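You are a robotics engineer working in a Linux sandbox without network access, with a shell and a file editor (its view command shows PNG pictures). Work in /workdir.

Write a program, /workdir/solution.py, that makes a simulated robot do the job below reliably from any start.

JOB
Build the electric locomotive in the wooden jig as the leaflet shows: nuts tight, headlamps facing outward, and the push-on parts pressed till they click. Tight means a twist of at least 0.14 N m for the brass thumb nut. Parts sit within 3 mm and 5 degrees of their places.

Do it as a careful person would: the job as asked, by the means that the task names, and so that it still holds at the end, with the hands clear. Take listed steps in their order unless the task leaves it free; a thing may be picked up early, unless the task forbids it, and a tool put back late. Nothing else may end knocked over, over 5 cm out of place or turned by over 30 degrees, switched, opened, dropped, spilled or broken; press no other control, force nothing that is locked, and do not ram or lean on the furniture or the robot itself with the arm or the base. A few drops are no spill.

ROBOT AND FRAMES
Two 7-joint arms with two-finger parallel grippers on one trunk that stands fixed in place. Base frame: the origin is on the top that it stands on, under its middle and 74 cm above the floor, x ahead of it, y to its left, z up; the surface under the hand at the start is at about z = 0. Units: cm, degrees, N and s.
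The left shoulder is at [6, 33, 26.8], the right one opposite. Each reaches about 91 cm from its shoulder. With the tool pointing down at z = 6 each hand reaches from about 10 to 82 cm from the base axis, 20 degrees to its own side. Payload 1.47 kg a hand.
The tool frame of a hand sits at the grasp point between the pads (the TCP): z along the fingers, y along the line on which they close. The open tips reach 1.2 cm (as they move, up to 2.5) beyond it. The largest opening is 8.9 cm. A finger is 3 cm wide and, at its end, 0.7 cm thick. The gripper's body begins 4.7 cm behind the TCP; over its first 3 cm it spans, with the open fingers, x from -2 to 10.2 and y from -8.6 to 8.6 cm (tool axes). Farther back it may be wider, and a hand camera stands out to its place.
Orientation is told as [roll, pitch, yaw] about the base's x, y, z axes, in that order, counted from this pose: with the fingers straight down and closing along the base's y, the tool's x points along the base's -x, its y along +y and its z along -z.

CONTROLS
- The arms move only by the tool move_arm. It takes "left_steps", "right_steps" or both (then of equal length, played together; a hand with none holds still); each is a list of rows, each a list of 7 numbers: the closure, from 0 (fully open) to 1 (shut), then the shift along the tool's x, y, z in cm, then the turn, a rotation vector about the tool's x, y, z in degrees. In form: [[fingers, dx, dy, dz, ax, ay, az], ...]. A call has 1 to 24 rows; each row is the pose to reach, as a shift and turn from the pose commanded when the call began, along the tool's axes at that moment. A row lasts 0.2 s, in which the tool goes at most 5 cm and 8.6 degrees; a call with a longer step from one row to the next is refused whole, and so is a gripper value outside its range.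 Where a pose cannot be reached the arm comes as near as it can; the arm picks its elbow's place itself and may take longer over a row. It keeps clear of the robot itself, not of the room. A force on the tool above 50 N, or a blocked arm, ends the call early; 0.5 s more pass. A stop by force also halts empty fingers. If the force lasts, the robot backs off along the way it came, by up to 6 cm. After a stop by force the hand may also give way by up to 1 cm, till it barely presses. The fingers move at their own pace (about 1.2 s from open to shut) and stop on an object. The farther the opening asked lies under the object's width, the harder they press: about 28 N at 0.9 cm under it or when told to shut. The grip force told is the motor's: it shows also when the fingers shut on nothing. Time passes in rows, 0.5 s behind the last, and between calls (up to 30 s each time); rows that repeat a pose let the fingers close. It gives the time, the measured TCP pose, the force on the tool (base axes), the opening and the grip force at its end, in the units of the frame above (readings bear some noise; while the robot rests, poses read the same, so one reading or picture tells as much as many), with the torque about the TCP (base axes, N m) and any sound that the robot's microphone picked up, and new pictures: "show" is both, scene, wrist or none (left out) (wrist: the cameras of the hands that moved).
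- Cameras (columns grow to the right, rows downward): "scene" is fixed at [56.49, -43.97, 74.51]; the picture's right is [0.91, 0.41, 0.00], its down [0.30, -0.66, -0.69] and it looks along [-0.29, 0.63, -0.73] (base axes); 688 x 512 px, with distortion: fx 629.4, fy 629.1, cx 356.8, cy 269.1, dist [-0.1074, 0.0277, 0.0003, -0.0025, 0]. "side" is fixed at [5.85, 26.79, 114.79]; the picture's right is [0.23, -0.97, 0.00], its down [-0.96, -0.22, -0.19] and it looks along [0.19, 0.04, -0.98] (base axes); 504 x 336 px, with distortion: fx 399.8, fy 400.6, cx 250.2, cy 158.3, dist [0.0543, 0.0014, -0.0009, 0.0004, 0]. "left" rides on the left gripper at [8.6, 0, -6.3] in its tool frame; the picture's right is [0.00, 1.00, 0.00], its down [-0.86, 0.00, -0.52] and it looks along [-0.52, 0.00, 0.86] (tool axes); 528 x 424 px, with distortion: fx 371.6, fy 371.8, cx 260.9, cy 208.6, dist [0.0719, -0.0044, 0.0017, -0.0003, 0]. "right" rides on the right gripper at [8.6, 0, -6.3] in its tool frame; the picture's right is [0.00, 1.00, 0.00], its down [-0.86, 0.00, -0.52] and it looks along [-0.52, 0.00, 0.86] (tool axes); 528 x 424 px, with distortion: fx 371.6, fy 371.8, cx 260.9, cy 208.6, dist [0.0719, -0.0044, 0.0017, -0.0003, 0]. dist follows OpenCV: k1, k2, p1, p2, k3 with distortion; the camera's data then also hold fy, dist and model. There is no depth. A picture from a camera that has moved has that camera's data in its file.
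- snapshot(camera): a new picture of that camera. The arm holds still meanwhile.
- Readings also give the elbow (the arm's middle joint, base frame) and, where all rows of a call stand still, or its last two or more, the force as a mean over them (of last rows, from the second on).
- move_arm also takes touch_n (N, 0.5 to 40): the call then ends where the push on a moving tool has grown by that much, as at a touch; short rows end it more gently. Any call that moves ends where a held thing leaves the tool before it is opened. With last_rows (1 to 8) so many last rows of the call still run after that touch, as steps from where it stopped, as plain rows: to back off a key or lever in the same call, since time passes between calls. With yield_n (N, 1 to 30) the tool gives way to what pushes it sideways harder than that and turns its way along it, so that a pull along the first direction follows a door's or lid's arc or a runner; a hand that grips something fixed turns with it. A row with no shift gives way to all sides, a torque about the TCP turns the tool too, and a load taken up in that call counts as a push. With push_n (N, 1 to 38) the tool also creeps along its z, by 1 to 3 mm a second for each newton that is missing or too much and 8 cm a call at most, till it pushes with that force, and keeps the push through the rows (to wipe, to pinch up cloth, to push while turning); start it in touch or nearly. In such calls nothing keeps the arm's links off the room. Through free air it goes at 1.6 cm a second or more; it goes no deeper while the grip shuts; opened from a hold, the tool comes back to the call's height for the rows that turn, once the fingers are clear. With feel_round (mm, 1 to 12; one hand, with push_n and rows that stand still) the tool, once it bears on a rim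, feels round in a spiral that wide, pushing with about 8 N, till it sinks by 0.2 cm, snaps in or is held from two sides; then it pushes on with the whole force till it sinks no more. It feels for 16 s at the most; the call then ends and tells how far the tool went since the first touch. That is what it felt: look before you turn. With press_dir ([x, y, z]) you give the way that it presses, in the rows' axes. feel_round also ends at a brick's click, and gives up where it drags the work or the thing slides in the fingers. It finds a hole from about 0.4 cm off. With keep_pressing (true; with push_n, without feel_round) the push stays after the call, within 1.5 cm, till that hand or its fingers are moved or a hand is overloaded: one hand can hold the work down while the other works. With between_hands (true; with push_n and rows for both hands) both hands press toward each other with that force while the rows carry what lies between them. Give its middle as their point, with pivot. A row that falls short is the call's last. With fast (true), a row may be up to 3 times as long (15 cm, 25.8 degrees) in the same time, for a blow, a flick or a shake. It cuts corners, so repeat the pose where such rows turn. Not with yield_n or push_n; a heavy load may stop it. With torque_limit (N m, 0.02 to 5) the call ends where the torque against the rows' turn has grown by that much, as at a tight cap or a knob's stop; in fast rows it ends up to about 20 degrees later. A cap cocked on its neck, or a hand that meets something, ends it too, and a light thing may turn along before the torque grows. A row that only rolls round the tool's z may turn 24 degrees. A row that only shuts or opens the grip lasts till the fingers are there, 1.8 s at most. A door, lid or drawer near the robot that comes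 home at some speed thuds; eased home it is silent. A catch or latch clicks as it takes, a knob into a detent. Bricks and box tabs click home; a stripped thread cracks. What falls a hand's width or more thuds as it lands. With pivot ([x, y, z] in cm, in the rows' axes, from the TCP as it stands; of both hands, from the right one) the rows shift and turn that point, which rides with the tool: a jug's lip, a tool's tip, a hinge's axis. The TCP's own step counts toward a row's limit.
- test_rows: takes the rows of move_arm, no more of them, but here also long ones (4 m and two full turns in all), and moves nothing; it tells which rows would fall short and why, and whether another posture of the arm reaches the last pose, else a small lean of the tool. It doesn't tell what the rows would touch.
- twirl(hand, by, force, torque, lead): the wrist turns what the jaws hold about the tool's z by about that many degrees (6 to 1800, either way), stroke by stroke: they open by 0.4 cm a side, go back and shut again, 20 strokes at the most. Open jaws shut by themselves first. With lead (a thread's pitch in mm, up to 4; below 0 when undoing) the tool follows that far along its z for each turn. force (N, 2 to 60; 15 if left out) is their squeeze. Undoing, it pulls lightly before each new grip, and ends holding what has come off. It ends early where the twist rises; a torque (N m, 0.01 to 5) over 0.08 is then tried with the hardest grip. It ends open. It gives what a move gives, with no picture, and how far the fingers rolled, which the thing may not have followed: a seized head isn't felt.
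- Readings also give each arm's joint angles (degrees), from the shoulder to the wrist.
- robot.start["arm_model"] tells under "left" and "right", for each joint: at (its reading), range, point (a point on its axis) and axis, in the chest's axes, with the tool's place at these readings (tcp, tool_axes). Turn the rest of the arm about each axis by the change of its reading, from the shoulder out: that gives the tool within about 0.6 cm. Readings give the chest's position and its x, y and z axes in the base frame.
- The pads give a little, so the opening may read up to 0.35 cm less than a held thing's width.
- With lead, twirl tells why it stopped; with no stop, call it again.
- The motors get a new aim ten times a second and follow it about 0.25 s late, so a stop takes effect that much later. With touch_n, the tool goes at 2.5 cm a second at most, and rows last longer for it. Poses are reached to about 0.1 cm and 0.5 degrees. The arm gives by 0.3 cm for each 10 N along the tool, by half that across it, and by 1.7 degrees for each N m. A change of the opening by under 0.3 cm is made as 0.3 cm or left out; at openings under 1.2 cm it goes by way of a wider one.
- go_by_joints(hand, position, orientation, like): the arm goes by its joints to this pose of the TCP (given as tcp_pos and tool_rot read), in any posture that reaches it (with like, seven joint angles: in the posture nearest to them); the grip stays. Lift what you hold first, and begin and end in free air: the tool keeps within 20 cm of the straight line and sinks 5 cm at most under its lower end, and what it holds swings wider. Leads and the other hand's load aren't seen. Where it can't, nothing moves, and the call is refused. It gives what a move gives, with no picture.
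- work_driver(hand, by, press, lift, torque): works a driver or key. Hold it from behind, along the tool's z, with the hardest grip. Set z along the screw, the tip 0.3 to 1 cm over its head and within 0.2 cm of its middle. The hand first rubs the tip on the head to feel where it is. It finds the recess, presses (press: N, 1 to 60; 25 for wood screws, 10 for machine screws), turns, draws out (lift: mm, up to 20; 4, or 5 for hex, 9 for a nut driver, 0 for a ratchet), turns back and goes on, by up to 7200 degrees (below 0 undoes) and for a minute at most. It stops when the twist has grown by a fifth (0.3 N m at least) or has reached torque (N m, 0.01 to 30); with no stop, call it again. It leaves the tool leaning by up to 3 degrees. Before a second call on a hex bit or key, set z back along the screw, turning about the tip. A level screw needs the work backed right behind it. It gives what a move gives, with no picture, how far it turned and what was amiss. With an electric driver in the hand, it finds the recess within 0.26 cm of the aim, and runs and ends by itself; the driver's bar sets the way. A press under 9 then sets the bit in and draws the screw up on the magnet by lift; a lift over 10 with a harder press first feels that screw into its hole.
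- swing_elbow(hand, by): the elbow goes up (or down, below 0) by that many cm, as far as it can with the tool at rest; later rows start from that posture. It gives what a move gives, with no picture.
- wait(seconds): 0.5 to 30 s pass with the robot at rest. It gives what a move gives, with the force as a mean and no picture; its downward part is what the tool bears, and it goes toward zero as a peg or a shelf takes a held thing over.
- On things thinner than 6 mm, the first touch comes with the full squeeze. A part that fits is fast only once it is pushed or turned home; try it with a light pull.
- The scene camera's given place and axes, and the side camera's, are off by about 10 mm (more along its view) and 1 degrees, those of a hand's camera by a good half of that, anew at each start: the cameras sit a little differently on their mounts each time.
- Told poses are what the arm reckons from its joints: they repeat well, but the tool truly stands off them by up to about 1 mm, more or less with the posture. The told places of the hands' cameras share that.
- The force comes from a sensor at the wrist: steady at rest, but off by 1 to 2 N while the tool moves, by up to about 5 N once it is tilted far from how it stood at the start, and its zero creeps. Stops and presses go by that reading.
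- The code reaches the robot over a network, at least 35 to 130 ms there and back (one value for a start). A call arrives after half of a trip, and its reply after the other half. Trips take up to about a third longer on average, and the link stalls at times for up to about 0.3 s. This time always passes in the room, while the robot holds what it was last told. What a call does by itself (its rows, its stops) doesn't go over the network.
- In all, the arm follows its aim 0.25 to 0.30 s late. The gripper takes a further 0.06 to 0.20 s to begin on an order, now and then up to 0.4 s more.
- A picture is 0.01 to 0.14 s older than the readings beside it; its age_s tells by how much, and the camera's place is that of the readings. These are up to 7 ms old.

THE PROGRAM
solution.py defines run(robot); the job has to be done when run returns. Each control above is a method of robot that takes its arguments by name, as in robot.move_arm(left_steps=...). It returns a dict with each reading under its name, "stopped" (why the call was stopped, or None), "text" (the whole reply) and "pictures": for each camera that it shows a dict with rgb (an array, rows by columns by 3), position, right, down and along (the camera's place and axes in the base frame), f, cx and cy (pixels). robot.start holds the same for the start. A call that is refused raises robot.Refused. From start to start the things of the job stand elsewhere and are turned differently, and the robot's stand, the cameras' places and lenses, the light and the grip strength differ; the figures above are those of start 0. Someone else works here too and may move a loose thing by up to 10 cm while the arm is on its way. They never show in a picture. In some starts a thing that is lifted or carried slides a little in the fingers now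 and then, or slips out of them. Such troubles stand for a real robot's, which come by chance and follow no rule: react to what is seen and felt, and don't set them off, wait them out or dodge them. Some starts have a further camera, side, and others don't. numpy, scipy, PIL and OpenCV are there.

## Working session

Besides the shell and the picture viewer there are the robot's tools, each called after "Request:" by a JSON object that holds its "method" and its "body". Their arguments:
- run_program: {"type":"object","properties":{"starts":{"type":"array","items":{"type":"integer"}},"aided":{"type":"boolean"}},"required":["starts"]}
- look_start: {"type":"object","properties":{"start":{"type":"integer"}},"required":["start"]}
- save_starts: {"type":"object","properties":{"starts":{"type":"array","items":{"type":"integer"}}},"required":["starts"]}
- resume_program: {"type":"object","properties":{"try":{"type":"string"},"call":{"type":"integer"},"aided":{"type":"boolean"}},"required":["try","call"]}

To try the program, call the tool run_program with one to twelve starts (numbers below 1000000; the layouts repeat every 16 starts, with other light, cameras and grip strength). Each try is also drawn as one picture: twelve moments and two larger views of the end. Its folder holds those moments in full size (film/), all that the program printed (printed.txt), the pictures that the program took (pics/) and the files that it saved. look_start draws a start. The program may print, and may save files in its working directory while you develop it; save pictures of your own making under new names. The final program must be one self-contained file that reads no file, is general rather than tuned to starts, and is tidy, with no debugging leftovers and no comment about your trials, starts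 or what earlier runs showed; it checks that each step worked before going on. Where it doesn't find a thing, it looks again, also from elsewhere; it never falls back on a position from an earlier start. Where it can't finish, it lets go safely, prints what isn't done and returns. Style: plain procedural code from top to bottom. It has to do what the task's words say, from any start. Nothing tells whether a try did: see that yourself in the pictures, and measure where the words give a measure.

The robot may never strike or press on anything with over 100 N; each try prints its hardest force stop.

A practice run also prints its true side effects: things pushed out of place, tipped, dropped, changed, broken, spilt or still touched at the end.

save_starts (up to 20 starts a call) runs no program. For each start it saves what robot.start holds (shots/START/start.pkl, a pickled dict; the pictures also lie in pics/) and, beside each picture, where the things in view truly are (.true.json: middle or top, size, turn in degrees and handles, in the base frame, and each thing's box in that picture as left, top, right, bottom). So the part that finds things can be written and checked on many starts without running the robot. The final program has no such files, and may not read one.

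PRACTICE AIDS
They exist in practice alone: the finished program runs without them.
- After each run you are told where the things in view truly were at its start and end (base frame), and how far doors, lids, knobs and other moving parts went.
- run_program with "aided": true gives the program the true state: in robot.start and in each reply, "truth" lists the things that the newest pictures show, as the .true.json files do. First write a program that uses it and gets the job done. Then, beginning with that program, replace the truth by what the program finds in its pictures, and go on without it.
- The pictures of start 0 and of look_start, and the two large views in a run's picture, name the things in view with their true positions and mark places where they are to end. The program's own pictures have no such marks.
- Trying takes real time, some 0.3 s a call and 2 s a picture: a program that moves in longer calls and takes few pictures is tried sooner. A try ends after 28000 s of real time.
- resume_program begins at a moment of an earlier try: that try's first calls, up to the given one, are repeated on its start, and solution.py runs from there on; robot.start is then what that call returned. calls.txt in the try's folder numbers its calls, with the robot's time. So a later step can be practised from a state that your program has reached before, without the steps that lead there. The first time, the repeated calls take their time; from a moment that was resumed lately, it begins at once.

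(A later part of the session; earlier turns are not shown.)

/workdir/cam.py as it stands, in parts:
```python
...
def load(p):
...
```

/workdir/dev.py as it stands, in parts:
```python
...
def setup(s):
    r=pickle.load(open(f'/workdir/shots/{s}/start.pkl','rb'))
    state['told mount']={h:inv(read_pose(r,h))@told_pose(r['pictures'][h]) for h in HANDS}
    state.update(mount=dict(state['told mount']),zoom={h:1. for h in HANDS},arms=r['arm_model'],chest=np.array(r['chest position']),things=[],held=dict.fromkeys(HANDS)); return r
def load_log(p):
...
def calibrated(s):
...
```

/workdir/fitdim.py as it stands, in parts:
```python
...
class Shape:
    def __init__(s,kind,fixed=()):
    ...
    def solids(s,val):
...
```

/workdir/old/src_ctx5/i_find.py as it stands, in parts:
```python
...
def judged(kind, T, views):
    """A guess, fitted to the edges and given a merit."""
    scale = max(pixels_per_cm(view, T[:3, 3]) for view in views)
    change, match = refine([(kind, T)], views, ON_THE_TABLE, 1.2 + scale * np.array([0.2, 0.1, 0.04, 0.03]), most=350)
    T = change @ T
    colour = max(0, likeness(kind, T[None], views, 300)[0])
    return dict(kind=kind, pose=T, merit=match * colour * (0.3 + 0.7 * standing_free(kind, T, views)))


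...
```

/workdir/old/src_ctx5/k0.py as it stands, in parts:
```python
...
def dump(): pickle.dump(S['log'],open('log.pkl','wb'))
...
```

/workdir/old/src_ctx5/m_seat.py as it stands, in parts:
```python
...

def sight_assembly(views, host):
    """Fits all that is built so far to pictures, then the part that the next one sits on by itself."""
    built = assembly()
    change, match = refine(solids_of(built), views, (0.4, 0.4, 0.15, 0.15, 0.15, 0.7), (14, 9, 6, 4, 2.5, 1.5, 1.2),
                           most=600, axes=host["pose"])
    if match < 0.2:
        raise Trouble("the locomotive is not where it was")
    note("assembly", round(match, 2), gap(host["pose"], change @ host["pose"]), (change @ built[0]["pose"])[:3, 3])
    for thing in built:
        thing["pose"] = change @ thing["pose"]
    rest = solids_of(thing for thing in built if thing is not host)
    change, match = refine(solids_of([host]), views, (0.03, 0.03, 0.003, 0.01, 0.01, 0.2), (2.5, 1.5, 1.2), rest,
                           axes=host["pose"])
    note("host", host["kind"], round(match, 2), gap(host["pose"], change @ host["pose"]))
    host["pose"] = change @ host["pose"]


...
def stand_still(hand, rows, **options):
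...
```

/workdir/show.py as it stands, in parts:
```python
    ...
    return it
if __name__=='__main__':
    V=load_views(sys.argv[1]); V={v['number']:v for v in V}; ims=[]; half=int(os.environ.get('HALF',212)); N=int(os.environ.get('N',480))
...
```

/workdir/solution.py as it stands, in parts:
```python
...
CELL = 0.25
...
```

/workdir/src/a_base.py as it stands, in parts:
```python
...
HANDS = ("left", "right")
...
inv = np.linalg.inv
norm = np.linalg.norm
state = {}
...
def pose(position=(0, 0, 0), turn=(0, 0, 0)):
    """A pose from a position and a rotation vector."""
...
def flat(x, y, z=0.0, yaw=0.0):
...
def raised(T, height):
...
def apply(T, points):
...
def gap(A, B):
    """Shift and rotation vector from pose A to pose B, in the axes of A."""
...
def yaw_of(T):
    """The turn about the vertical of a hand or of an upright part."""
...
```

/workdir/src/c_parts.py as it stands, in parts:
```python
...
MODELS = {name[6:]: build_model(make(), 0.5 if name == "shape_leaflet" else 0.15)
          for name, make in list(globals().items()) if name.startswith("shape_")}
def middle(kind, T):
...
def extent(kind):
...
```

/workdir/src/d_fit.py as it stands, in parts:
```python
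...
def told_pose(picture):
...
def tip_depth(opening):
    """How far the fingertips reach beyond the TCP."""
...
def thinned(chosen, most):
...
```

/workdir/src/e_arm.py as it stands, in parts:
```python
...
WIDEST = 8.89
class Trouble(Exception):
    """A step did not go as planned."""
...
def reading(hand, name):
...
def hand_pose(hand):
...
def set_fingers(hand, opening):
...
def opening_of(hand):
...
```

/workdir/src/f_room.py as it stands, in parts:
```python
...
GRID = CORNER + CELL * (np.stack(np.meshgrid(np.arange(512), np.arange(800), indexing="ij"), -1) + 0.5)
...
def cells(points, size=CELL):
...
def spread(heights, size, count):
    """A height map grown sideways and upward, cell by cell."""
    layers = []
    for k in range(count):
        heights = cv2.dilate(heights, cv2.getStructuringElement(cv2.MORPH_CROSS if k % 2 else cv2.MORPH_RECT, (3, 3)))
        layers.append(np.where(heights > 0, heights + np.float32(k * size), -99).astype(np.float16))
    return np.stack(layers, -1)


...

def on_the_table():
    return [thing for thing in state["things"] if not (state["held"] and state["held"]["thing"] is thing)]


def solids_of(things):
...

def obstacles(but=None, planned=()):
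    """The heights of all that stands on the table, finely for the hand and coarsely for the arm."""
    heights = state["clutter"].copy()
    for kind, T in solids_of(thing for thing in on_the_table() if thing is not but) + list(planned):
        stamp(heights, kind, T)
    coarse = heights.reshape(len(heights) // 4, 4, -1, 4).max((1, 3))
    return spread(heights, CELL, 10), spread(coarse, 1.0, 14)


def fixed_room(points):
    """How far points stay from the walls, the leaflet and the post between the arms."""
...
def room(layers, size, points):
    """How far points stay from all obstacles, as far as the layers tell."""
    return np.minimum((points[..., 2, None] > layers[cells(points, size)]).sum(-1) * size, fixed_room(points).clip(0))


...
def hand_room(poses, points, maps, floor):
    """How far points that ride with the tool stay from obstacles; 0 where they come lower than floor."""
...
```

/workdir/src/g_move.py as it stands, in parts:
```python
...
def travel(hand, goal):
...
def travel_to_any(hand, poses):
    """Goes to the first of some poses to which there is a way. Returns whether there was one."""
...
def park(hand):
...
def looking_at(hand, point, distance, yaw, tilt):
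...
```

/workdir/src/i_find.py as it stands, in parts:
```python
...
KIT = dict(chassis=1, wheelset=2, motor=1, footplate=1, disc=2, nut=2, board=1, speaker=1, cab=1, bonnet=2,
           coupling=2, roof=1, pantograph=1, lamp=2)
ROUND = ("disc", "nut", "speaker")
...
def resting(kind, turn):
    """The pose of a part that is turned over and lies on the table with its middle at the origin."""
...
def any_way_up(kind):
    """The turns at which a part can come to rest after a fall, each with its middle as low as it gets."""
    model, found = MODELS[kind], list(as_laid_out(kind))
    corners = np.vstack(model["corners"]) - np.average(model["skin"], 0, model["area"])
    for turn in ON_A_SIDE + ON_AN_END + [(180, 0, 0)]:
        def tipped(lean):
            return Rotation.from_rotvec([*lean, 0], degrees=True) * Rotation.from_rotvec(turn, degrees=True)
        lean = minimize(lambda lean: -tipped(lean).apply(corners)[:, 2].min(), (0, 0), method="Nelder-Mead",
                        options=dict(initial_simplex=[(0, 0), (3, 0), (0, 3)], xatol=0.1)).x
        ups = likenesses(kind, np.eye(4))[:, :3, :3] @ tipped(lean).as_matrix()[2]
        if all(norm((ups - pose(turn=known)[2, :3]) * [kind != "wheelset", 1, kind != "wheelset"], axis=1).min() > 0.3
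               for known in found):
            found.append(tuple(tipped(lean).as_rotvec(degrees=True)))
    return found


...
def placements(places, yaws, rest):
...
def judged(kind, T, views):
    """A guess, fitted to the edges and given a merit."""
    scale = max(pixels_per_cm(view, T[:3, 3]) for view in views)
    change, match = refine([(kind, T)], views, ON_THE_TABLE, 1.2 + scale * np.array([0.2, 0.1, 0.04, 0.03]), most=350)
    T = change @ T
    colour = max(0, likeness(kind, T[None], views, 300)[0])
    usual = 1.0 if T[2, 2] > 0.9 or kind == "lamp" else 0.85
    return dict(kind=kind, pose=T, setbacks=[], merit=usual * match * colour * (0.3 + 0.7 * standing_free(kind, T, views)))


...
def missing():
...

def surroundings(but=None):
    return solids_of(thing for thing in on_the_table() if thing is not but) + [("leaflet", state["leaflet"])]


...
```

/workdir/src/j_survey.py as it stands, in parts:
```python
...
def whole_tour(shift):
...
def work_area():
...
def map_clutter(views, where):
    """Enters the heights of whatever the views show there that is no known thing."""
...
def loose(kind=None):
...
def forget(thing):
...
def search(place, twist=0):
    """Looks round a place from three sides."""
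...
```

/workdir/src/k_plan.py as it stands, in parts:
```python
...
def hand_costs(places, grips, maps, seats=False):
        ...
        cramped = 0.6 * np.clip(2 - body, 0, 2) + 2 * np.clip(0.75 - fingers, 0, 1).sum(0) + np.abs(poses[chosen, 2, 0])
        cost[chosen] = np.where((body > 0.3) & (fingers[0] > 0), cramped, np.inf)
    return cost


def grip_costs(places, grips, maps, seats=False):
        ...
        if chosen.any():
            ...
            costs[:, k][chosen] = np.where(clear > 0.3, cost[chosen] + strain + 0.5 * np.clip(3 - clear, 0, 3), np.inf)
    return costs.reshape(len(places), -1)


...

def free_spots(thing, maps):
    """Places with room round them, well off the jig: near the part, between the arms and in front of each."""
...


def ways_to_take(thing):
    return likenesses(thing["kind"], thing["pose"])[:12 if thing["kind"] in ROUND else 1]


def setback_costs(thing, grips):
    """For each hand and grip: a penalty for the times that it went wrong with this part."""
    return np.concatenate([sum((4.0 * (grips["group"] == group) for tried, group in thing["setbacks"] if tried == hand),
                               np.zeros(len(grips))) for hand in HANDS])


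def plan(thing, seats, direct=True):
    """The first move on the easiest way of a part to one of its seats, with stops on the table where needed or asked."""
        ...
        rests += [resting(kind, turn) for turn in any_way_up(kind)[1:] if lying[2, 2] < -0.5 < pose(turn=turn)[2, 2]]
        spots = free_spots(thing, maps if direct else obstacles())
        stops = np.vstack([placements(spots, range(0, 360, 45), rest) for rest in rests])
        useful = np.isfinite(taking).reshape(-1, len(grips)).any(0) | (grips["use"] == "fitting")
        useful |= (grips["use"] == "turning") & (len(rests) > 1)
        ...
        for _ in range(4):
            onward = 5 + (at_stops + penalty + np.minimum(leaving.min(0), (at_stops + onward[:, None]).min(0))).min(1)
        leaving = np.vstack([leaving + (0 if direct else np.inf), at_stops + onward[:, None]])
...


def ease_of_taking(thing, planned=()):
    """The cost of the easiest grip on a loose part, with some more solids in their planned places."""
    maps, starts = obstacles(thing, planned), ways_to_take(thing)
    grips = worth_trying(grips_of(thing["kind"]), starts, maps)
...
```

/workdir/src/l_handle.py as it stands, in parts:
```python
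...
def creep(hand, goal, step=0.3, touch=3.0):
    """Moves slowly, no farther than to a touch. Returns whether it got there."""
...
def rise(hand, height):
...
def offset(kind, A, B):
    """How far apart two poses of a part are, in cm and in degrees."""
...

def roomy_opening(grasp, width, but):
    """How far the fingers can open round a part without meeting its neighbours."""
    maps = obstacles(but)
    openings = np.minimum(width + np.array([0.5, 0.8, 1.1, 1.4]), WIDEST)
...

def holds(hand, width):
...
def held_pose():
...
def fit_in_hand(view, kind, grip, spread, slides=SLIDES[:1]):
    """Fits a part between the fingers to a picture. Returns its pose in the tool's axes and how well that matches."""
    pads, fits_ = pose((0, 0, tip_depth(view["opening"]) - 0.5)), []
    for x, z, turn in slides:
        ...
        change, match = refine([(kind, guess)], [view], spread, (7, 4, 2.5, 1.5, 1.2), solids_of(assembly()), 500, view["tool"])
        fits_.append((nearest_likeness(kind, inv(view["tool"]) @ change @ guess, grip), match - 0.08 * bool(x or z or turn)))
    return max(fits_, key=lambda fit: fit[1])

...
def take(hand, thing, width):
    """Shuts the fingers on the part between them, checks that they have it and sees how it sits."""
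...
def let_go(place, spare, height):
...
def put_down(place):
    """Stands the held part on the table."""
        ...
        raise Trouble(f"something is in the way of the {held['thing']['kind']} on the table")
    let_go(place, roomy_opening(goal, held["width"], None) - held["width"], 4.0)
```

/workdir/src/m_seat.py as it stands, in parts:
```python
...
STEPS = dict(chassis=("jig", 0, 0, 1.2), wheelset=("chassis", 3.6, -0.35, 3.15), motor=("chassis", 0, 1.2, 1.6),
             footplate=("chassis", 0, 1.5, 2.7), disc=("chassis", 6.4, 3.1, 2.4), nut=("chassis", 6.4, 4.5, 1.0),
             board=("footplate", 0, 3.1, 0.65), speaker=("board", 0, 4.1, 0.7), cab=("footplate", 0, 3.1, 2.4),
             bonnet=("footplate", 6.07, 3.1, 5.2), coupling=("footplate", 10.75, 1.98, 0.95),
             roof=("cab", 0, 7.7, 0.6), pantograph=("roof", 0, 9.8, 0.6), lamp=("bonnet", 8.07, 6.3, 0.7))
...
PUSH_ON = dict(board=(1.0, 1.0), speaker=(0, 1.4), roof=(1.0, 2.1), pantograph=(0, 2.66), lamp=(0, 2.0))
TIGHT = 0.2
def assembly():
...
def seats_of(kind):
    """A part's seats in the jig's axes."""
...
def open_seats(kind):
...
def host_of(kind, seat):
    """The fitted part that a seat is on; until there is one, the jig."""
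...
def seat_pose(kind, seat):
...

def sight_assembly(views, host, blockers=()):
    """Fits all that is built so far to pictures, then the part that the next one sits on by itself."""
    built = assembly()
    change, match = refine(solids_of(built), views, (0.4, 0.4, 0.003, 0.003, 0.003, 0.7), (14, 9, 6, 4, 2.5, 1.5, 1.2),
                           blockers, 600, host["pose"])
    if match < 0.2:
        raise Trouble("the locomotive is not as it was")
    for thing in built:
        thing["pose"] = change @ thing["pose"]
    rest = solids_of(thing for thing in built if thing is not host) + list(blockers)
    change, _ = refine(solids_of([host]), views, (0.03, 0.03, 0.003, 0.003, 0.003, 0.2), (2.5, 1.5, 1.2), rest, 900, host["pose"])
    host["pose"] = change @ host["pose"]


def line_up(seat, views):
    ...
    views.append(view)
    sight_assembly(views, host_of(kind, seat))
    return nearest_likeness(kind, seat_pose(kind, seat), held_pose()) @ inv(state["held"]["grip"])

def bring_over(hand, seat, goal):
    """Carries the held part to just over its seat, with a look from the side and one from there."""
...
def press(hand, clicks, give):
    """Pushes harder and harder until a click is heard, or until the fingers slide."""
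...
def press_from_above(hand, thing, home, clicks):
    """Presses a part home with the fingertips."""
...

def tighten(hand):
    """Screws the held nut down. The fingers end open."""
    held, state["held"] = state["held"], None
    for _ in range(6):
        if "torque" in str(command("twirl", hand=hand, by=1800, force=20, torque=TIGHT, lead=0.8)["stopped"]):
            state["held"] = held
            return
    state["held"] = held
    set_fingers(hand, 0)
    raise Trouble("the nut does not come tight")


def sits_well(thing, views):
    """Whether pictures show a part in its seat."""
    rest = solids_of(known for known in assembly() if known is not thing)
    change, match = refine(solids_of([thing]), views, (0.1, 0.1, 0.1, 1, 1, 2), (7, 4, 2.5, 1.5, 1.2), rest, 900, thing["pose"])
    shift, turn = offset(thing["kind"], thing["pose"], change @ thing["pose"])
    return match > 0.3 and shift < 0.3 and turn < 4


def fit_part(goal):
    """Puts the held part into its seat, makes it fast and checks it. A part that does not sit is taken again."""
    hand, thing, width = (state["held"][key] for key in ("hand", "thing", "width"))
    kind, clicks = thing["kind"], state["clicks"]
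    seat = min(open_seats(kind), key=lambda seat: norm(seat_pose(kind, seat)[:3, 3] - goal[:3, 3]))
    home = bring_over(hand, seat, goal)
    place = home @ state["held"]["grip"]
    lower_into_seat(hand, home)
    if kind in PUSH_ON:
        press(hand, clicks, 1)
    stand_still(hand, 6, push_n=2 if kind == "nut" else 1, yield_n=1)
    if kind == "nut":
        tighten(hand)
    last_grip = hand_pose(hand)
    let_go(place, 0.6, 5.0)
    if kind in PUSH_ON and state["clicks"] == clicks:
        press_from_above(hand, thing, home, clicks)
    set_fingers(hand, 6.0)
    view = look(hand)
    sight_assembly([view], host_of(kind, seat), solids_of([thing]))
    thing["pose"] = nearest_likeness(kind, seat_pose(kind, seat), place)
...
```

```bash
cd /workdir; python - <<'EOF'
def sub(path, old, new, count=1):
    s=open(path).read()
    assert old in s, (path, old)
    open(path,'w').write(s.replace(old,new,count))
sub('src/f_room.py','def obstacles(but=None, planned=()):','def obstacles(*but, planned=()):')
sub('src/f_room.py','solids_of(thing for thing in on_the_table() if thing is not but) + list(planned)','solids_of(on_the_table(*but)) + list(planned)')
sub('src/f_room.py','''def on_the_table():
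    return [thing for thing in state["things"] if not (state["held"] and state["held"]["thing"] is thing)]''',
'''def on_the_table(*but):
    but += (state["held"]["thing"],) if state["held"] else ()
    return [thing for thing in state["things"] if not any(thing is left_out for left_out in but)]''')
sub('src/i_find.py','''def surroundings(but=None):
    return solids_of(thing for thing in on_the_table() if thing is not but) +''','''def surroundings(*but):
    return solids_of(on_the_table(*but)) +''')
sub('src/i_find.py','pose=T, setbacks=[], merit','pose=T, merit')
sub('src/k_plan.py','''    """For each hand and grip: a penalty for the times that it went wrong with this part."""
    return np.concatenate([sum((4.0 * (grips["group"] == group) for tried, group in thing["setbacks"] if tried == hand),
                               np.zeros(len(grips))) for hand in HANDS])
''','''    """For each hand and grip: a penalty for the times that it went wrong with a part in this place."""
    costs = np.zeros((2, len(grips)))
    for move in state["setbacks"]:
        if move["thing"]["kind"] == thing["kind"] and norm(move["start"][:3, 3] - thing["pose"][:3, 3]) < 2:
            costs[HANDS.index(move["hand"]), grips["group"] == move["group"]] += 3
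    return costs.ravel()
''')
sub('src/k_plan.py','''def ease_of_taking(thing, planned=()):
    """The cost of the easiest grip on a loose part, with some more solids in their planned places."""
    maps, starts = obstacles(thing, planned), ways_to_take(thing)''','''def cost_of_taking(thing, *gone, planned=()):
    """The cost of the easiest grip on a loose part, with some things gone or more solids in their planned places."""
    maps, starts = obstacles(thing, *gone, planned=planned), ways_to_take(thing)''')
sub('src/l_handle.py','''def roomy_opening(grasp, width, but):''','''def roomy_opening(grasp, width, *but):''')
sub('src/l_handle.py','''    maps = obstacles(but)''','''    maps = obstacles(*but)''')
sub('src/l_handle.py','roomy_opening(goal, held["width"], None)','roomy_opening(goal, held["width"])')
sub('src/l_handle.py','''pads, fits_ = pose((0, 0, tip_depth(view["opening"]) - 0.5)), []''','''pads, found = pose((0, 0, tip_depth(view["opening"]) - 0.5)), []''')
sub('src/l_handle.py','fits_.append','found.append')
sub('src/l_handle.py','max(fits_,','max(found,')

s=open('src/m_seat.py').read()
s=s[:s.index('def tighten')]+'''def tighten(hand):
    """Screws the held nut down. Returns whether it came tight; the fingers end open."""
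    for _ in range(6):
        if "torque" in str(command("twirl", hand=hand, by=1800, force=20, torque=TIGHT, lead=0.8)["stopped"]):
            return True
    return False


def sits_well(thing, views):
    """Whether pictures show a part in its seat."""
    rest = solids_of(known for known in assembly() if known is not thing)
    change, match = refine(solids_of([thing]), views, (0.1, 0.1, 0.1, 1, 1, 2), (7, 4, 2.5, 1.5, 1.2), rest, 900, thing["pose"])
    shift, turn = offset(thing["kind"], thing["pose"], change @ thing["pose"])
    return match > 0.3 and shift < 0.3 and turn < 4


def inspect(hand, thing):
    """Checks a part that was just fitted, from where the hand is and if need be from two more sides."""
    set_fingers(hand, 6.0)
    kind, start = thing["kind"], hand_pose(hand)
    for turn in (0, 30, -30):
        goal = looking_at(hand, middle(kind, thing["pose"]), 20, yaw_of(start) + turn, 0)
        if turn == 0 or travel_to_any(hand, [goal]):
            view = look(hand)
            if sight_assembly([view], host_of(kind, thing["seat"])) and sits_well(thing, [view]):
                return True
    return False


def take_out(hand, thing, grasp, width):
    """Takes a part again that does not sit as it should."""
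    del thing["seat"]
    set_fingers(hand, min(width + 1.0, WIDEST))
    travel(hand, raised(grasp, 5.0))
    creep(hand, grasp)
    take(hand, thing, width)
    raise Trouble(f"the {thing['kind']} does not sit as it should")


def fit_part(goal):
    """Puts the held part into its seat, makes it fast and checks it."""
    hand, thing, width = (state["held"][key] for key in ("hand", "thing", "width"))
    kind, clicks = thing["kind"], state["clicks"]
    seat = min(open_seats(kind), key=lambda seat: norm(seat_pose(kind, seat)[:3, 3] - goal[:3, 3]))
    home = bring_over(hand, seat, goal)
    lower_into_seat(hand, home)
    if kind in PUSH_ON:
        press(hand, clicks, 1)
    stand_still(hand, 6, push_n=2 if kind == "nut" else 1, yield_n=1)
    if kind == "nut" and not tighten(hand):
        state["faults"].append("a nut did not come tight")
    grasp = hand_pose(hand)
    thing["seat"] = seat
    let_go(seat_pose(kind, seat), 0.6, 5.0)
    if kind in PUSH_ON and state["clicks"] == clicks:
        press_from_above(hand, thing, home, clicks)
    fast = kind == "nut" or state["clicks"] > clicks
    if not inspect(hand, thing) or kind in PUSH_ON and not fast:
        if not fast:
            take_out(hand, thing, grasp, width)
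        state["faults"].append(f"a {kind} is fast but may not sit true")
'''
open('src/m_seat.py','w').write(s)
sub('src/m_seat.py','''def sight_assembly(views, host, blockers=()):
    """Fits all that is built so far to pictures, then the part that the next one sits on by itself."""''',
'''def sight_assembly(views, host):
    """Fits all that is built so far to pictures, then one part of it by itself. Returns whether it was found."""''')
sub('src/m_seat.py','''blockers, 600, host["pose"])
    if match < 0.2:
        raise Trouble("the locomotive is not as it was")''','''(), 600, host["pose"])
    if match < 0.2:
        return False''')
sub('src/m_seat.py',''' if thing is not host) + list(blockers)''',''' if thing is not host)''')
sub('src/m_seat.py','''    host["pose"] = change @ host["pose"]
''','''    host["pose"] = change @ host["pose"]
    return True
''')
sub('src/m_seat.py','''    sight_assembly(views, host_of(kind, seat))
    return nearest''','''    if not sight_assembly(views, host_of(kind, seat)):
        raise Trouble("the locomotive does not look as it should")
    return nearest''')
EOF
cat > src/n_job.py <<'EOF'


# ---------------------------------------------------------------- the job

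def begin(robot):
    state.update(robot=robot, reading=robot.start, arms=robot.start["arm_model"], chest=np.array(robot.start["chest position"]),
                 closure=dict.fromkeys(HANDS, 0.0), zoom=dict.fromkeys(HANDS, 1.0), wood={}, things=[], held=None, move=None,
                 clicks=0, setbacks=[], faults=[], walls=(60, 56), leaflet=flat(200, 0),
                 clutter=np.zeros(GRID.shape[:2], np.float32))
    state["told mount"] = {hand: inv(hand_pose(hand)) @ told_pose(robot.start["pictures"][hand]) for hand in HANDS}
    state["mount"] = dict(state["told mount"])


def plan_for(thing, direct=True):
    return plan(thing, [seat_pose(thing["kind"], seat) for seat in open_seats(thing["kind"])], direct)


def hemmed_in(thing):
    """Whether the growing locomotive would make a part near the jig much harder to take than it is now."""
    jig, kinds = state["things"][0]["pose"], list(STEPS)
    if thing.get("roomy") or (np.abs(apply(inv(jig), middle(thing["kind"], thing["pose"]))[:2]) > (19, 11)).any():
        return False
    built = [(kind, jig @ seat) for kind in kinds[:kinds.index(thing["kind"]) + 1] for seat in seats_of(kind)]
    later = cost_of_taking(thing, planned=built)
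    thing["roomy"] = later < 5
    return not thing["roomy"] and cost_of_taking(thing) + 2 < later


def in_the_way_of(thing):
    """The neighbours that keep the hand from a part, the likeliest first."""
    def distance(known):
        return norm(middle(known["kind"], known["pose"]) - middle(thing["kind"], thing["pose"])) - extent(known["kind"]).max() / 2
    near = sorted((known for known in loose() if known is not thing and distance(known) < 9), key=distance)
    if cost_of_taking(thing, *near) > cost_of_taking(thing) - 2:
        return []
    return sorted(near, key=lambda known: cost_of_taking(thing, known))


def next_move(kind):
    """The next move for a step. Parts that soon would be hard to take, or that are in the way, are moved first."""
    if not loose(kind):
        raise Trouble(f"no {kind} is in sight")
    asides = [thing for thing in loose() if thing["kind"] != kind and hemmed_in(thing)]
    moves = [plan_for(thing) for thing in loose(kind)]
    best = min(moves, key=lambda move: move["cost"])
    if best["cost"] == np.inf:
        asides += [known for move in moves for known in in_the_way_of(move["thing"])]
    return next((move for move in (plan_for(thing, direct=False) for thing in asides) if move["cost"] < np.inf), best)


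def advance(kind):
    move = state["move"] = next_move(kind)
    if move["cost"] == np.inf:
        raise Trouble(f"the {kind} cannot be reached")
    if pick_up(move):
        (fit_part if move["seated"] else put_down)(move["goal"])
    state["move"] = None


def come_free():
    """Puts a held part back on the table and lifts the hands clear. Returns where a part was lost, if one was."""
    held, lost_at = state["held"], None
    if held:
        stand_still(held["hand"], 3)
        if holds(held["hand"], held["width"]):
            rise(held["hand"], STEPS[held["thing"]["kind"]][3] + 1.0)
            return put_down(state["move"]["start"])
        lost_at, state["held"] = held_pose()[:3, 3], None
        forget(held["thing"])
    for hand in HANDS:
        if hand_pose(hand)[2, 3] < 20:
            set_fingers(hand, min(opening_of(hand) + 0.6 * (state["closure"][hand] == 1), WIDEST))
            rise(hand, 4.0)
    return lost_at


def recover(count):
    """Clears up after a mishap and looks at the table again: where it happened and, if a part stays missing, all over."""
    move, was_held = state["move"], bool(state["held"])
    lost_at = come_free()
    state["move"] = None
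    if move:
        state["setbacks"].append(move)
        if lost_at is not None or not was_held:
            search(move["thing"]["pose"][:3, 3] if lost_at is None else lost_at, 25 * (count % 3))
    if not move or move["thing"]["kind"] in missing():
        update_map(whole_tour((0, 6, -5)[count % 3]), work_area())


def do_step(kind):
    """Fits the parts of one step of the leaflet, recovering from a fair number of mishaps."""
    mishaps, upset = 0, False
    for _ in range(40):
        try:
            if upset:
                recover(mishaps)
            upset = False
            if not open_seats(kind):
                return
            advance(kind)
        except Trouble as trouble:
            mishaps, upset = mishaps + 1, True
            if mishaps > 10:
                raise
            print(f"Trying again, as {trouble}.")
    raise Trouble(f"the {kind} does not get to its seat")


def stand_down():
    """Lets go of anything that is still held, on the table or else just where it is, and parks both arms."""
    try:
        come_free()
    except Trouble:
        held = state["held"]
        if held:
            creep(held["hand"], raised(hand_pose(held["hand"]), -hand_pose(held["hand"])[2, 3]), 0.5)
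            let_go(held_pose(), 1.0, 5.0)
    for hand in HANDS:
        park(hand)


def run(robot):
    begin(robot)
    try:
        first_survey()
        if missing():
            update_map(whole_tour(6), work_area())
        for kind in STEPS:
            do_step(kind)
    except Trouble as trouble:
        print(f"Giving up, as {trouble}.")
    try:
        stand_down()
    except Trouble as trouble:
        state["faults"].append(f"the arms are not parked, as {trouble}")
    faults = [f"a {kind} is not fitted" for kind in STEPS if open_seats(kind)] + state["faults"]
    print("Not done: " + "; ".join(faults) + "." if faults else "The locomotive is built.")
EOF
cat > src/z_log.py <<'EOF'
import time as _time, pickle as _pickle, traceback as _tb, os as _os, glob as _glob, sys as _sys, resource as _res
np.set_printoptions(suppress=True, linewidth=220, precision=2)
def note(*a):
    with open('log.txt', 'a') as f: print(f"[{state.get('calls',0)} t={state['reading']['time_s']:.0f} cpu={_time.process_time():.0f}]", *a, file=f)
def _init(self, *a):
    Exception.__init__(self, *a); note('TROUBLE', *a)
Trouble.__init__ = _init
_command = command
def _logged(name, kw, r):
    h = kw.get('hand') or ('left' if 'left_steps' in kw else 'right' if 'right_steps' in kw else None)
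    extra = {k: v for k, v in r.items() if not k.startswith(('left', 'right', 'chest', 'time_s', 'truth', 'text', 'pictures', 'stopped in')) and v is not None}
    if h:
        rows = kw.get(h + '_steps')
        o = {k: v for k, v in kw.items() if k not in ('hand', 'like', 'position', 'orientation', h + '_steps')}
        note('  >', name, h[0], (len(rows), np.round(rows[-1], 2).tolist()) if rows else '', o or '', 'tcp', r[h + '_tcp_pos'], r[h + '_tool_rot'], 'F', r[h + '_ft_force'], 'M', r[h + '_ft_torque'], 'w', r[h + '_opening'], r[h + '_gripper_force'], 'q', np.round(r[h + '_joint angles']).astype(int).tolist(), list(extra.values()) or '')
    elif name == 'wait' and extra: note('  > wait', list(extra.values()))
    if 'truth' in r: state['truth'] = r['truth']
def command(name, **kw):
    state['calls'] = state.get('calls', 0) + 1
    before = state['reading']
    try: r = _command(name, **kw)
    except Trouble:
        if state['reading'] is not before: _logged(name, kw, state['reading'])
        raise
    _logged(name, kw, r)
    return r
_look = look
def look(hand):
    v = _look(hand); v['number'] = state['views'] = state.get('views', -1) + 1; held = state['held']
    with open('views.pkl', 'ab') as f:
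        _pickle.dump({**{k: x for k, x in v.items() if k in ('hand','tool','opening','focal','centre','dist','number')}, 'rgb': cv2.imencode('.png', v['rgb'])[1], 'call': state['calls'], 'mount': dict(state['mount']), 'zoom': dict(state['zoom']), 'told mount': state['told mount'], 'wood': dict(state['wood']), 'q': {h: reading(h, 'joint angles') for h in HANDS}, 'tcp': hand_pose(hand), 'held': held and (held['thing']['kind'], held['grip']),
                      'things': solids_of(on_the_table()), 'built': solids_of(assembly()), 'truth': state.get('truth'), 'leaflet': state.get('leaflet')}, f)
    note('  view', v['number'], hand, _sys._getframe(1).f_code.co_name, 'F', state['reading'][hand + '_ft_force'])
    return v
_refine = refine
def refine(solids, views, *a, **k):
    change, match = _refine(solids, views, *a, **k); who = _sys._getframe(1).f_code.co_name
    if who in ('sight_assembly', 'sits_well'):
        T = a[4]; note(who.upper() if who == 'sits_well' else who, solids[-1][0] if len(solids) == 1 else 'all', round(match, 2), gap(T, change @ T))
    return change, match
_fit_in_hand = fit_in_hand
def fit_in_hand(view, kind, grip, *a):
    G, match = _fit_in_hand(view, kind, grip, *a); ref = state['held']['taken'] if state['held'] else grip
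    note('grip' if state['held'] else 'took', kind, round(match, 2), middle(kind, G) - middle(kind, ref), gap(inv(ref), inv(G))[3:], 'w', view['opening'])
    return G, match
_relocate = relocate
def relocate(thing, view):
    T = thing['pose']; r = _relocate(thing, view)
    note('relocate', thing['kind'], r, round(judged(thing['kind'], thing['pose'], [view])['merit'], 2), gap(T, thing['pose']))
    return r
_pick_up = pick_up
def pick_up(move):
    G = move['start'] @ move['grip']
    note('PLAN', move['thing']['kind'], move['hand'], round(move['cost'], 1), move['seated'], move['start'][:3, 3], move['goal'][:3, 3], 'w', move['width'], 'tilt', round(np.degrees(np.arcsin(G[2, 0]))), 'up', round(move['start'][2, 2], 2))
    return _pick_up(move)
_lower = lower_into_seat
def lower_into_seat(hand, home):
    note('home', home[:3, 3], round(yaw_of(home), 1))
    try: return _lower(hand, home)
    finally: note('LOWERED', state['held']['thing']['kind'], hand, gap(home, hand_pose(hand)) * [1, 1, -1, 1, 1, 1])
_update_map = update_map
def update_map(views, where):
    before = list(state['things']); _update_map(views, where)
    note('MAP gone', [t['kind'] for t in before if not any(t is u for u in state['things'])], 'new', [(t['kind'], round(t['merit'], 2), t['pose'][:3, 3].round(1), t['pose'][2, :3].round(1)) for t in state['things'] if not any(t is u for u in before)], 'missing', missing(), 'clutter', int((state['clutter'][where] > 0).sum()))
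_first_survey = first_survey
def first_survey():
    _first_survey(); note('SURVEY missing', missing(), 'least', [(t['kind'], round(t['merit'], 2)) for t in state['things'][-3:]], 'walls', state['walls'], 'MB', _res.getrusage(0).ru_maxrss >> 10)
def checkpoint(name):
    import gzip
    with gzip.open(f"ck_{state['calls']:04d}_{name}.pkl.gz", 'wb', 1) as f:
        _pickle.dump({k: v for k, v in state.items() if k not in ('robot', 'reading')}, f)
def restore(robot, path):
    import gzip
    state.update(_pickle.load(gzip.open(path)), robot=robot, reading=robot.start)
_advance = advance
def advance(kind):
    checkpoint(kind)
    return _advance(kind)
_recover = recover
def recover(count):
    checkpoint('recover')
    return _recover(count)
_run = run
def run(robot):
    try: _run(robot)
    except Exception: note('CRASH', _tb.format_exc()); print('CRASH', _tb.format_exc()[-300:])
    note('END', state['faults'], 'MB', _res.getrusage(0).ru_maxrss >> 10)
EOF
cat > t_plan.py <<'EOF'
exec(open('dev.py').read())
def scene(s):
    f=f'ck/scene{s}.pkl'
    if not os.path.exists(f):
        V,th=calibrated(s); D=pickle.load(open('db.pkl','rb'))[s]; state.update(things=th,leaflet=D['leaflet'],walls=D['walls']); state['clutter']=np.float32(6)*work_area()
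        map_clutter(V,work_area()); pickle.dump({k:v for k,v in state.items()},open(f,'wb'))
    state.update(pickle.load(open(f,'rb')),setbacks=[]); state['things'][0]['seat']=np.eye(4); return state['things']
def top(c,half=9,extra=(),N=360):
    im=np.full((N,N,3),255,np.uint8); px=lambda P:np.c_[N/2-(P[:,1]-c[1])*N/2/half,N/2-(P[:,0]-c[0])*N/2/half]
    h=np.maximum(state['clutter'],(fixed_room(np.insert(GRID,2,1,-1))<0)*12); sel=h>0
    for p,z in zip(px(GRID[sel]),h[sel]):
        if -5<p[0]<N+5 and -5<p[1]<N+5: cv2.circle(im,tuple(int(x) for x in p),2,(int(max(0,255-z*20)),200,200),-1)
    for k,T in sorted(list(solids_of(state['things']))+list(extra),key=lambda a:a[1][2,3]):
        for C in MODELS[k]['corners']: cv2.polylines(im,[cv2.convexHull(px(apply(T,C)).astype(np.int32))],True,(0,0,255) if k=='finger' else (0,0,0),1)
    return im
def simulate(s,kinds=STEPS):
    out=[]
    for kind in kinds:
        txt=''; n=0
        while open_seats(kind):
            p=next_move(kind); a=p['thing']; n+=1; tilt=np.degrees(np.arcsin((p['start']@p['grip'])[2,0]))
            txt+=('' if a['kind']==kind else '*'+a['kind'][:4])+p['hand'][0].upper()+('%.0f'%p['cost'])+('' if abs(tilt)<5 else '/%d'%tilt)+' '
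            if not np.isfinite(p['cost']) or n>14:
                im=top(a['pose'][:3,3]); cv2.putText(im,f"{s} {kind} {a['pose'][:2,3].round()}",(5,20),0,.6,(0,0,255),2); cv2.imwrite(f'v/inf_{s}_{kind}{len(open_seats(kind))}.png',im)
                a=loose(kind)[0] if a['kind']!=kind else a; p['seated']=True; p['goal']=seat_pose(kind,open_seats(kind)[0])
            a['pose']=p['goal']
            if p['seated']: a['seat']=min(open_seats(kind),key=lambda S:norm(seat_pose(kind,S)[:3,3]-a['pose'][:3,3])); a['pose']=seat_pose(kind,a['seat'])
        if n>KIT[kind]*(1+(kind=='lamp')) or 'inf' in txt: out.append(kind[:4]+':'+txt)
    return ''.join(out)
if __name__=='__main__':
  for s in map(int,sys.argv[1:]):
    th=scene(s); t=time.process_time(); print(s,simulate(s),round(time.process_time()-t),flush=True)
EOF
sed -i "s/things=\[\],held=dict.fromkeys(HANDS))/things=[],held=None)/" dev.py
rm ck/scene*.pkl v/inf_*; (python t_plan.py 0 1 2 3 4 5 6 7 > o0 2>&1 & python t_plan.py 8 9 10 11 12 13 14 15 > o1 2>&1; wait); cat o0 o1
```

```text
0 chas:R9/29 R0 whee:L1 L9/-20 L2 spea:L10/-40 R0 lamp:R11/59 R0 R18 L11/59 L1  51
1 whee:R0 R8/20 L1 moto:R10 L0 spea:L10/-39 L0 bonn:L8/19 R0 R12/-29 L0 coup:L2 R9/9 R1 roof:R10/-29 R1 pant:L11/-40 L0 lamp:R12/60 R0 R18 R11/59 R1  25
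2 chas:*coupL13/-19 L4 moto:L10/-30 L1 cab:R10/-19 R0 coup:R1 L12/10 L2 pant:L8 R0 lamp:L12/59 R0 L19 L11/60 L1  20
3 chas:*coupL11 L0 disc:L0 R9/-20 L0 boar:R9/-19 R0 cab:L8/-20 L0 pant:R10/-29 L0 lamp:R13/49 R0 L19/-14 R9/60 L0  22
4 nut:R0 R9/-20 L0 coup:L1 L11/-19 L1  14
5 whee:R0 L10/-39 R0 disc:L1 L11/-39 R0 boar:L10/-29 R0 bonn:L0 L9/-19 R0 coup:R1 L9/-30 R1  24
6 moto:L12/49 R0 disc:R0 L10/-40 R0 coup:R1 *pantR10/-19 Linf lamp:R13/59 R0 R16 R10/59 R0  23
7 whee:R0 R7 L0 disc:R0 R10/-20 L0 cab:L8/20 L0 coup:L1 R12/-10 L1 lamp:L18 R9/59 L0 L19/-14 R10/59 R0  29
8 whee:R0 R8/-20 R0 disc:L0 L9/-19 L0 nut:L1 R10/-20 R0 pant:R10/-9 L0 lamp:R15/50 R0 L19/14 L9/59 R0  53
Traceback (most recent call last):
  File "/workdir/t_plan.py", line 32, in <module>
    th=scene(s); t=time.process_time(); print(s,simulate(s),round(time.process_time()-t),flush=True)
                                                ~~~~~~~~^^^
  File "/workdir/t_plan.py", line 21, in simulate
    p=next_move(kind); a=p['thing']; n+=1; tilt=np.degrees(np.arcsin((p['start']@p['grip'])[2,0]))
  File "/workdir/src/n_job.py", line 44, in next_move
    moves = [plan_for(thing) for thing in loose(kind)]
             ~~~~~~~~^^^^^^^
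  File "/workdir/src/n_job.py", line 15, in plan_for
    return plan(thing, [seat_pose(thing["kind"], seat) for seat in open_seats(thing["kind"])], direct)
  File "/workdir/src/k_plan.py", line 164, in plan
    stops = np.vstack([placements(spots, range(0, 360, 45), rest) for rest in rests])
                       ~~~~~~~~~~^^^^^^^^^^^^^^^^^^^^^^^^^^^^^^^^
  File "/workdir/src/i_find.py", line 48, in placements
    poses[:, :, :2, 3] += np.array(places)[:, None, :2]
                          ~~~~~~~~~~~~~~~~^^^^^^^^^^^^^
IndexError: too many indices for array: array is 1-dimensional, but 2 were indexed
```

```bash
cd /workdir; python - <<'EOF'
def sub(path, old, new, count=1):
    s=open(path).read()
    assert old in s, (path, old)
    open(path,'w').write(s.replace(old,new,count))
s=open('src/k_plan.py').read()
a=s.index('def free_spots'); b=s.index('def ways_to_take')
s=s[:a]+'''def free_places(thing, rests, maps):
    """Poses on the table with room round them, well off the jig: near the part, between the arms and before each."""
    floor, kind = np.insert(GRID, 2, 0, -1), thing["kind"]
    by_the_jig = (np.abs(apply(inv(state["things"][0]["pose"]), floor)[..., :2]) < (15, 7)).all(-1)
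    taken = (maps[0][..., 0] > 0) | ~work_area() | (GRID[..., 0] < 4) | (fixed_room(floor) < 2) | by_the_jig
    distance = cv2.distanceTransform(np.uint8(~taken), cv2.DIST_L2, 5) * CELL - norm(extent(kind)[:2]) / 2
    spots = []
    for anchor in (middle(kind, thing["pose"])[:2], (40, 0), (20, 0), (40, 30), (40, -30), (25, 60)):
        cost = norm(GRID - anchor, axis=-1) + 5 * np.clip(5 - distance, 0, None) + 50 * np.clip(1.5 - distance, 0, None)
        spot = GRID.reshape(-1, 2)[cost.argmin()]
        if all(norm(spot - other_spot) > 6 for other_spot in spots):
            spots.append(spot)
    places = np.vstack([placements(spots, range(0, 360, 45), rest) for rest in rests])
    return places[hand_room(places, thinned(MODELS[kind]["skin"], 300), maps, -1) >= 1]


'''+s[b:]
open('src/k_plan.py','w').write(s)
sub('src/k_plan.py','''        spots = free_spots(thing, maps if direct else obstacles())
        stops = np.vstack([placements(spots, range(0, 360, 45), rest) for rest in rests])
''','''        stops = free_places(thing, rests, maps if direct else obstacles())
''')
sub('src/k_plan.py','(at_stops + onward[:, None]).min(0))).min(1)','(at_stops + onward[:, None]).min(0, initial=np.inf))).min(1)')
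sub('src/k_plan.py','return costs.reshape(len(places), -1)','return costs.reshape(len(places), 2 * len(grips))')
EOF
(python t_plan.py 9 10 11 12  > o0 2>&1 & python t_plan.py 13 14 15 6 > o1 2>&1; wait); cat o0 o1; ls v/inf*
```

```text
9 chas:*coupL9/-20 L3 whee:L0 L9 L1 moto:L13/-19 L0 foot:R11/40 L0 disc:L0 L9/-20 L1 spea:L10 L0 pant:R9/-10 L0  52
10 whee:R8 R0 L9/-20 R1 nut:R10/-20 R0 L11/-40 R0 cab:R13/50 R0 lamp:L17 L9/60 R0 R18 L9/60 R0  25
11 moto:L10/-40 R0 foot:L10/19 L0 pant:L10 L0  13
12 whee:R2 R9/-20 R0 disc:L9/-19 L0 L11/-39 L1 nut:R1 R9/-19 R0 coup:L1 R9/-10 R1 lamp:L12/49 L0 R17 R10/60 R0  24
13 chas:*lampL22 R0 whee:R0 R8/20 R0 cab:R9/-30 R0 coup:R1 R12/-10 R1 pant:L9/-10 L0 lamp:R16/49 L0 L17 R10/59 L0  51
14 moto:R7/20 R0 cab:L7/-20 L0 bonn:L0 R8/-20 L0 lamp:R11/60 R0 R17 R10/59 R0  16
15 chas:L9/-39 L0 whee:R0 R7/19 R0 boar:R8/10 R0 spea:R7 R0 bonn:L1 L9/19 R1 coup:R1 L9/-19 L1 lamp:R11/59 L0 R18 R10/59 R0  23
6 moto:L12/49 R0 disc:R0 L10/-40 R0 coup:R1 *pantR10/-19 Linf lamp:R13/59 R0 R16 R10/59 R0  20
v/inf_6_coupling1.png
```

View /workdir/v/inf_6_coupling1.png

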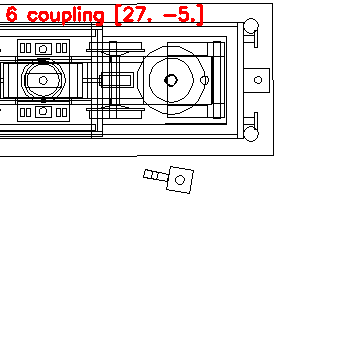

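```bash
cd /workdir; cat > t.py <<'EOF'
exec(open('t_plan.py').read().split("if __name__")[0])
scene(6); jig=state['things'][0]['pose']
for t in loose('coupling'):
    kinds=list(STEPS); built=[(k,jig@S) for k in kinds[:11] for S in seats_of(k)]
    print(t['pose'][:3,3], (inv(jig)@t['pose'])[:3,3], cost_of_taking(t), cost_of_taking(t,planned=built), cost_of_taking(t,*loose(),planned=built), cost_of_taking(t,*loose()))
EOF
python t.py
```

```text
[28.14 16.47 -0.01] [14.46  4.09  0.06] 0.5000052224444151 0.6500052224458295 0.6500052224458295 0.5000052224444151
[27.26 -4.83 -0.01] [-6.84  5.    0.07] inf inf inf inf
```

```bash
cd /workdir; python - <<'EOF'
def sub(path, old, new, count=1):
    s=open(path).read()
    assert old in s, (path, old)
    open(path,'w').write(s.replace(old,new,count))
sub('src/f_room.py','''    layers = []
    for k in range(count):''','''    layers = [np.where(heights > 0, heights, -99).astype(np.float16)]
    for k in range(count):''')
sub('src/f_room.py','''    return np.minimum((points[..., 2, None] > layers[cells(points, size)]).sum(-1) * size, fixed_room(points).clip(0))''',
'''    cleared = (points[..., 2, None] > layers[cells(points, size)]).sum(-1)
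    return np.minimum(np.maximum(cleared - 1, 0.1 * (cleared > 0)) * size, fixed_room(points).clip(0))''')
sub('src/k_plan.py','''        cost[chosen] = np.where((body > 0.3) & (fingers[0] > 0), cramped, np.inf)''',
'''        cost[chosen] = np.where((body > 0.3) & (fingers[0] > 0), cramped + 8 * (fingers[0] < 0.2), np.inf)''')
EOF
cat > t.py <<'EOF'
exec(open('t_plan.py').read().split("if __name__")[0])
scene(6); J=state['things'][0]; jig=J['pose']
for kind,turn in [('coupling',(0,0,0)),('lamp',(90,0,0)),('motor',(0,0,0)),('pantograph',(0,0,0)),('board',(0,0,0)),('nut',(0,0,0)),('speaker',(0,0,0))][int(sys.argv[1])::2]:
  for side in (1,-1):
    out=[]
    for yaw in range(0,360 if kind in ONE_WAY else 1 if kind in ROUND else 180,15):
        T=flat(0,0,0,yaw)@resting(kind,turn); P=apply(T,np.vstack(MODELS[kind]['corners']))
        T=jig@flat(-5,side*(3.8+.5-(side*P[:,1]).min()))@T; T[2,3]-=jig[2,3]
        t=dict(kind=kind,pose=T); state['things']=[J,t]; out.append('%.0f'%cost_of_taking(t))
    print(kind,side,' '.join(out),flush=True)
EOF
(python t.py 0 > o0 2>&1 & python t.py 1 > o1 2>&1; wait); cat o0 o1; python t_plan.py 6
```

```text
coupling 1 4 6 7 5 5 4 2 4 5 5 7 6 4 14 14 4 2 1 1 1 2 4 14 14
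coupling -1 4 14 14 4 2 1 1 1 2 4 14 14 4 6 7 5 5 4 2 4 5 5 7 6
motor 1 4 3 2 0 0 0 0 0 0 0 2 3
motor -1 4 3 2 0 0 0 0 0 0 0 2 3
board 1 0 1 2 3 4 3 3 3 4 3 2 1
board -1 0 1 2 3 4 3 3 3 4 3 2 1
speaker 1 1
speaker -1 1
lamp 1 4 9 inf inf 15 6 4 7 15 9 4 3 2 3 5 6 15 7 5 6 15 15 14 5
lamp -1 2 3 4 5 15 7 5 6 15 inf 14 5 4 14 inf inf 15 6 4 7 15 7 5 3
pantograph 1 3 3 2 0 0 0 0 0 0 0 2 3
pantograph -1 3 3 3 2 2 2 2 2 2 2 3 3
nut 1 2
nut -1 2
6 chas:*coupL19 R0 moto:L12/49 R0 disc:R0 L10/-40 R0 pant:R10/-29 R0 lamp:R13/59 R0 R16 R10/59 R0  87
```

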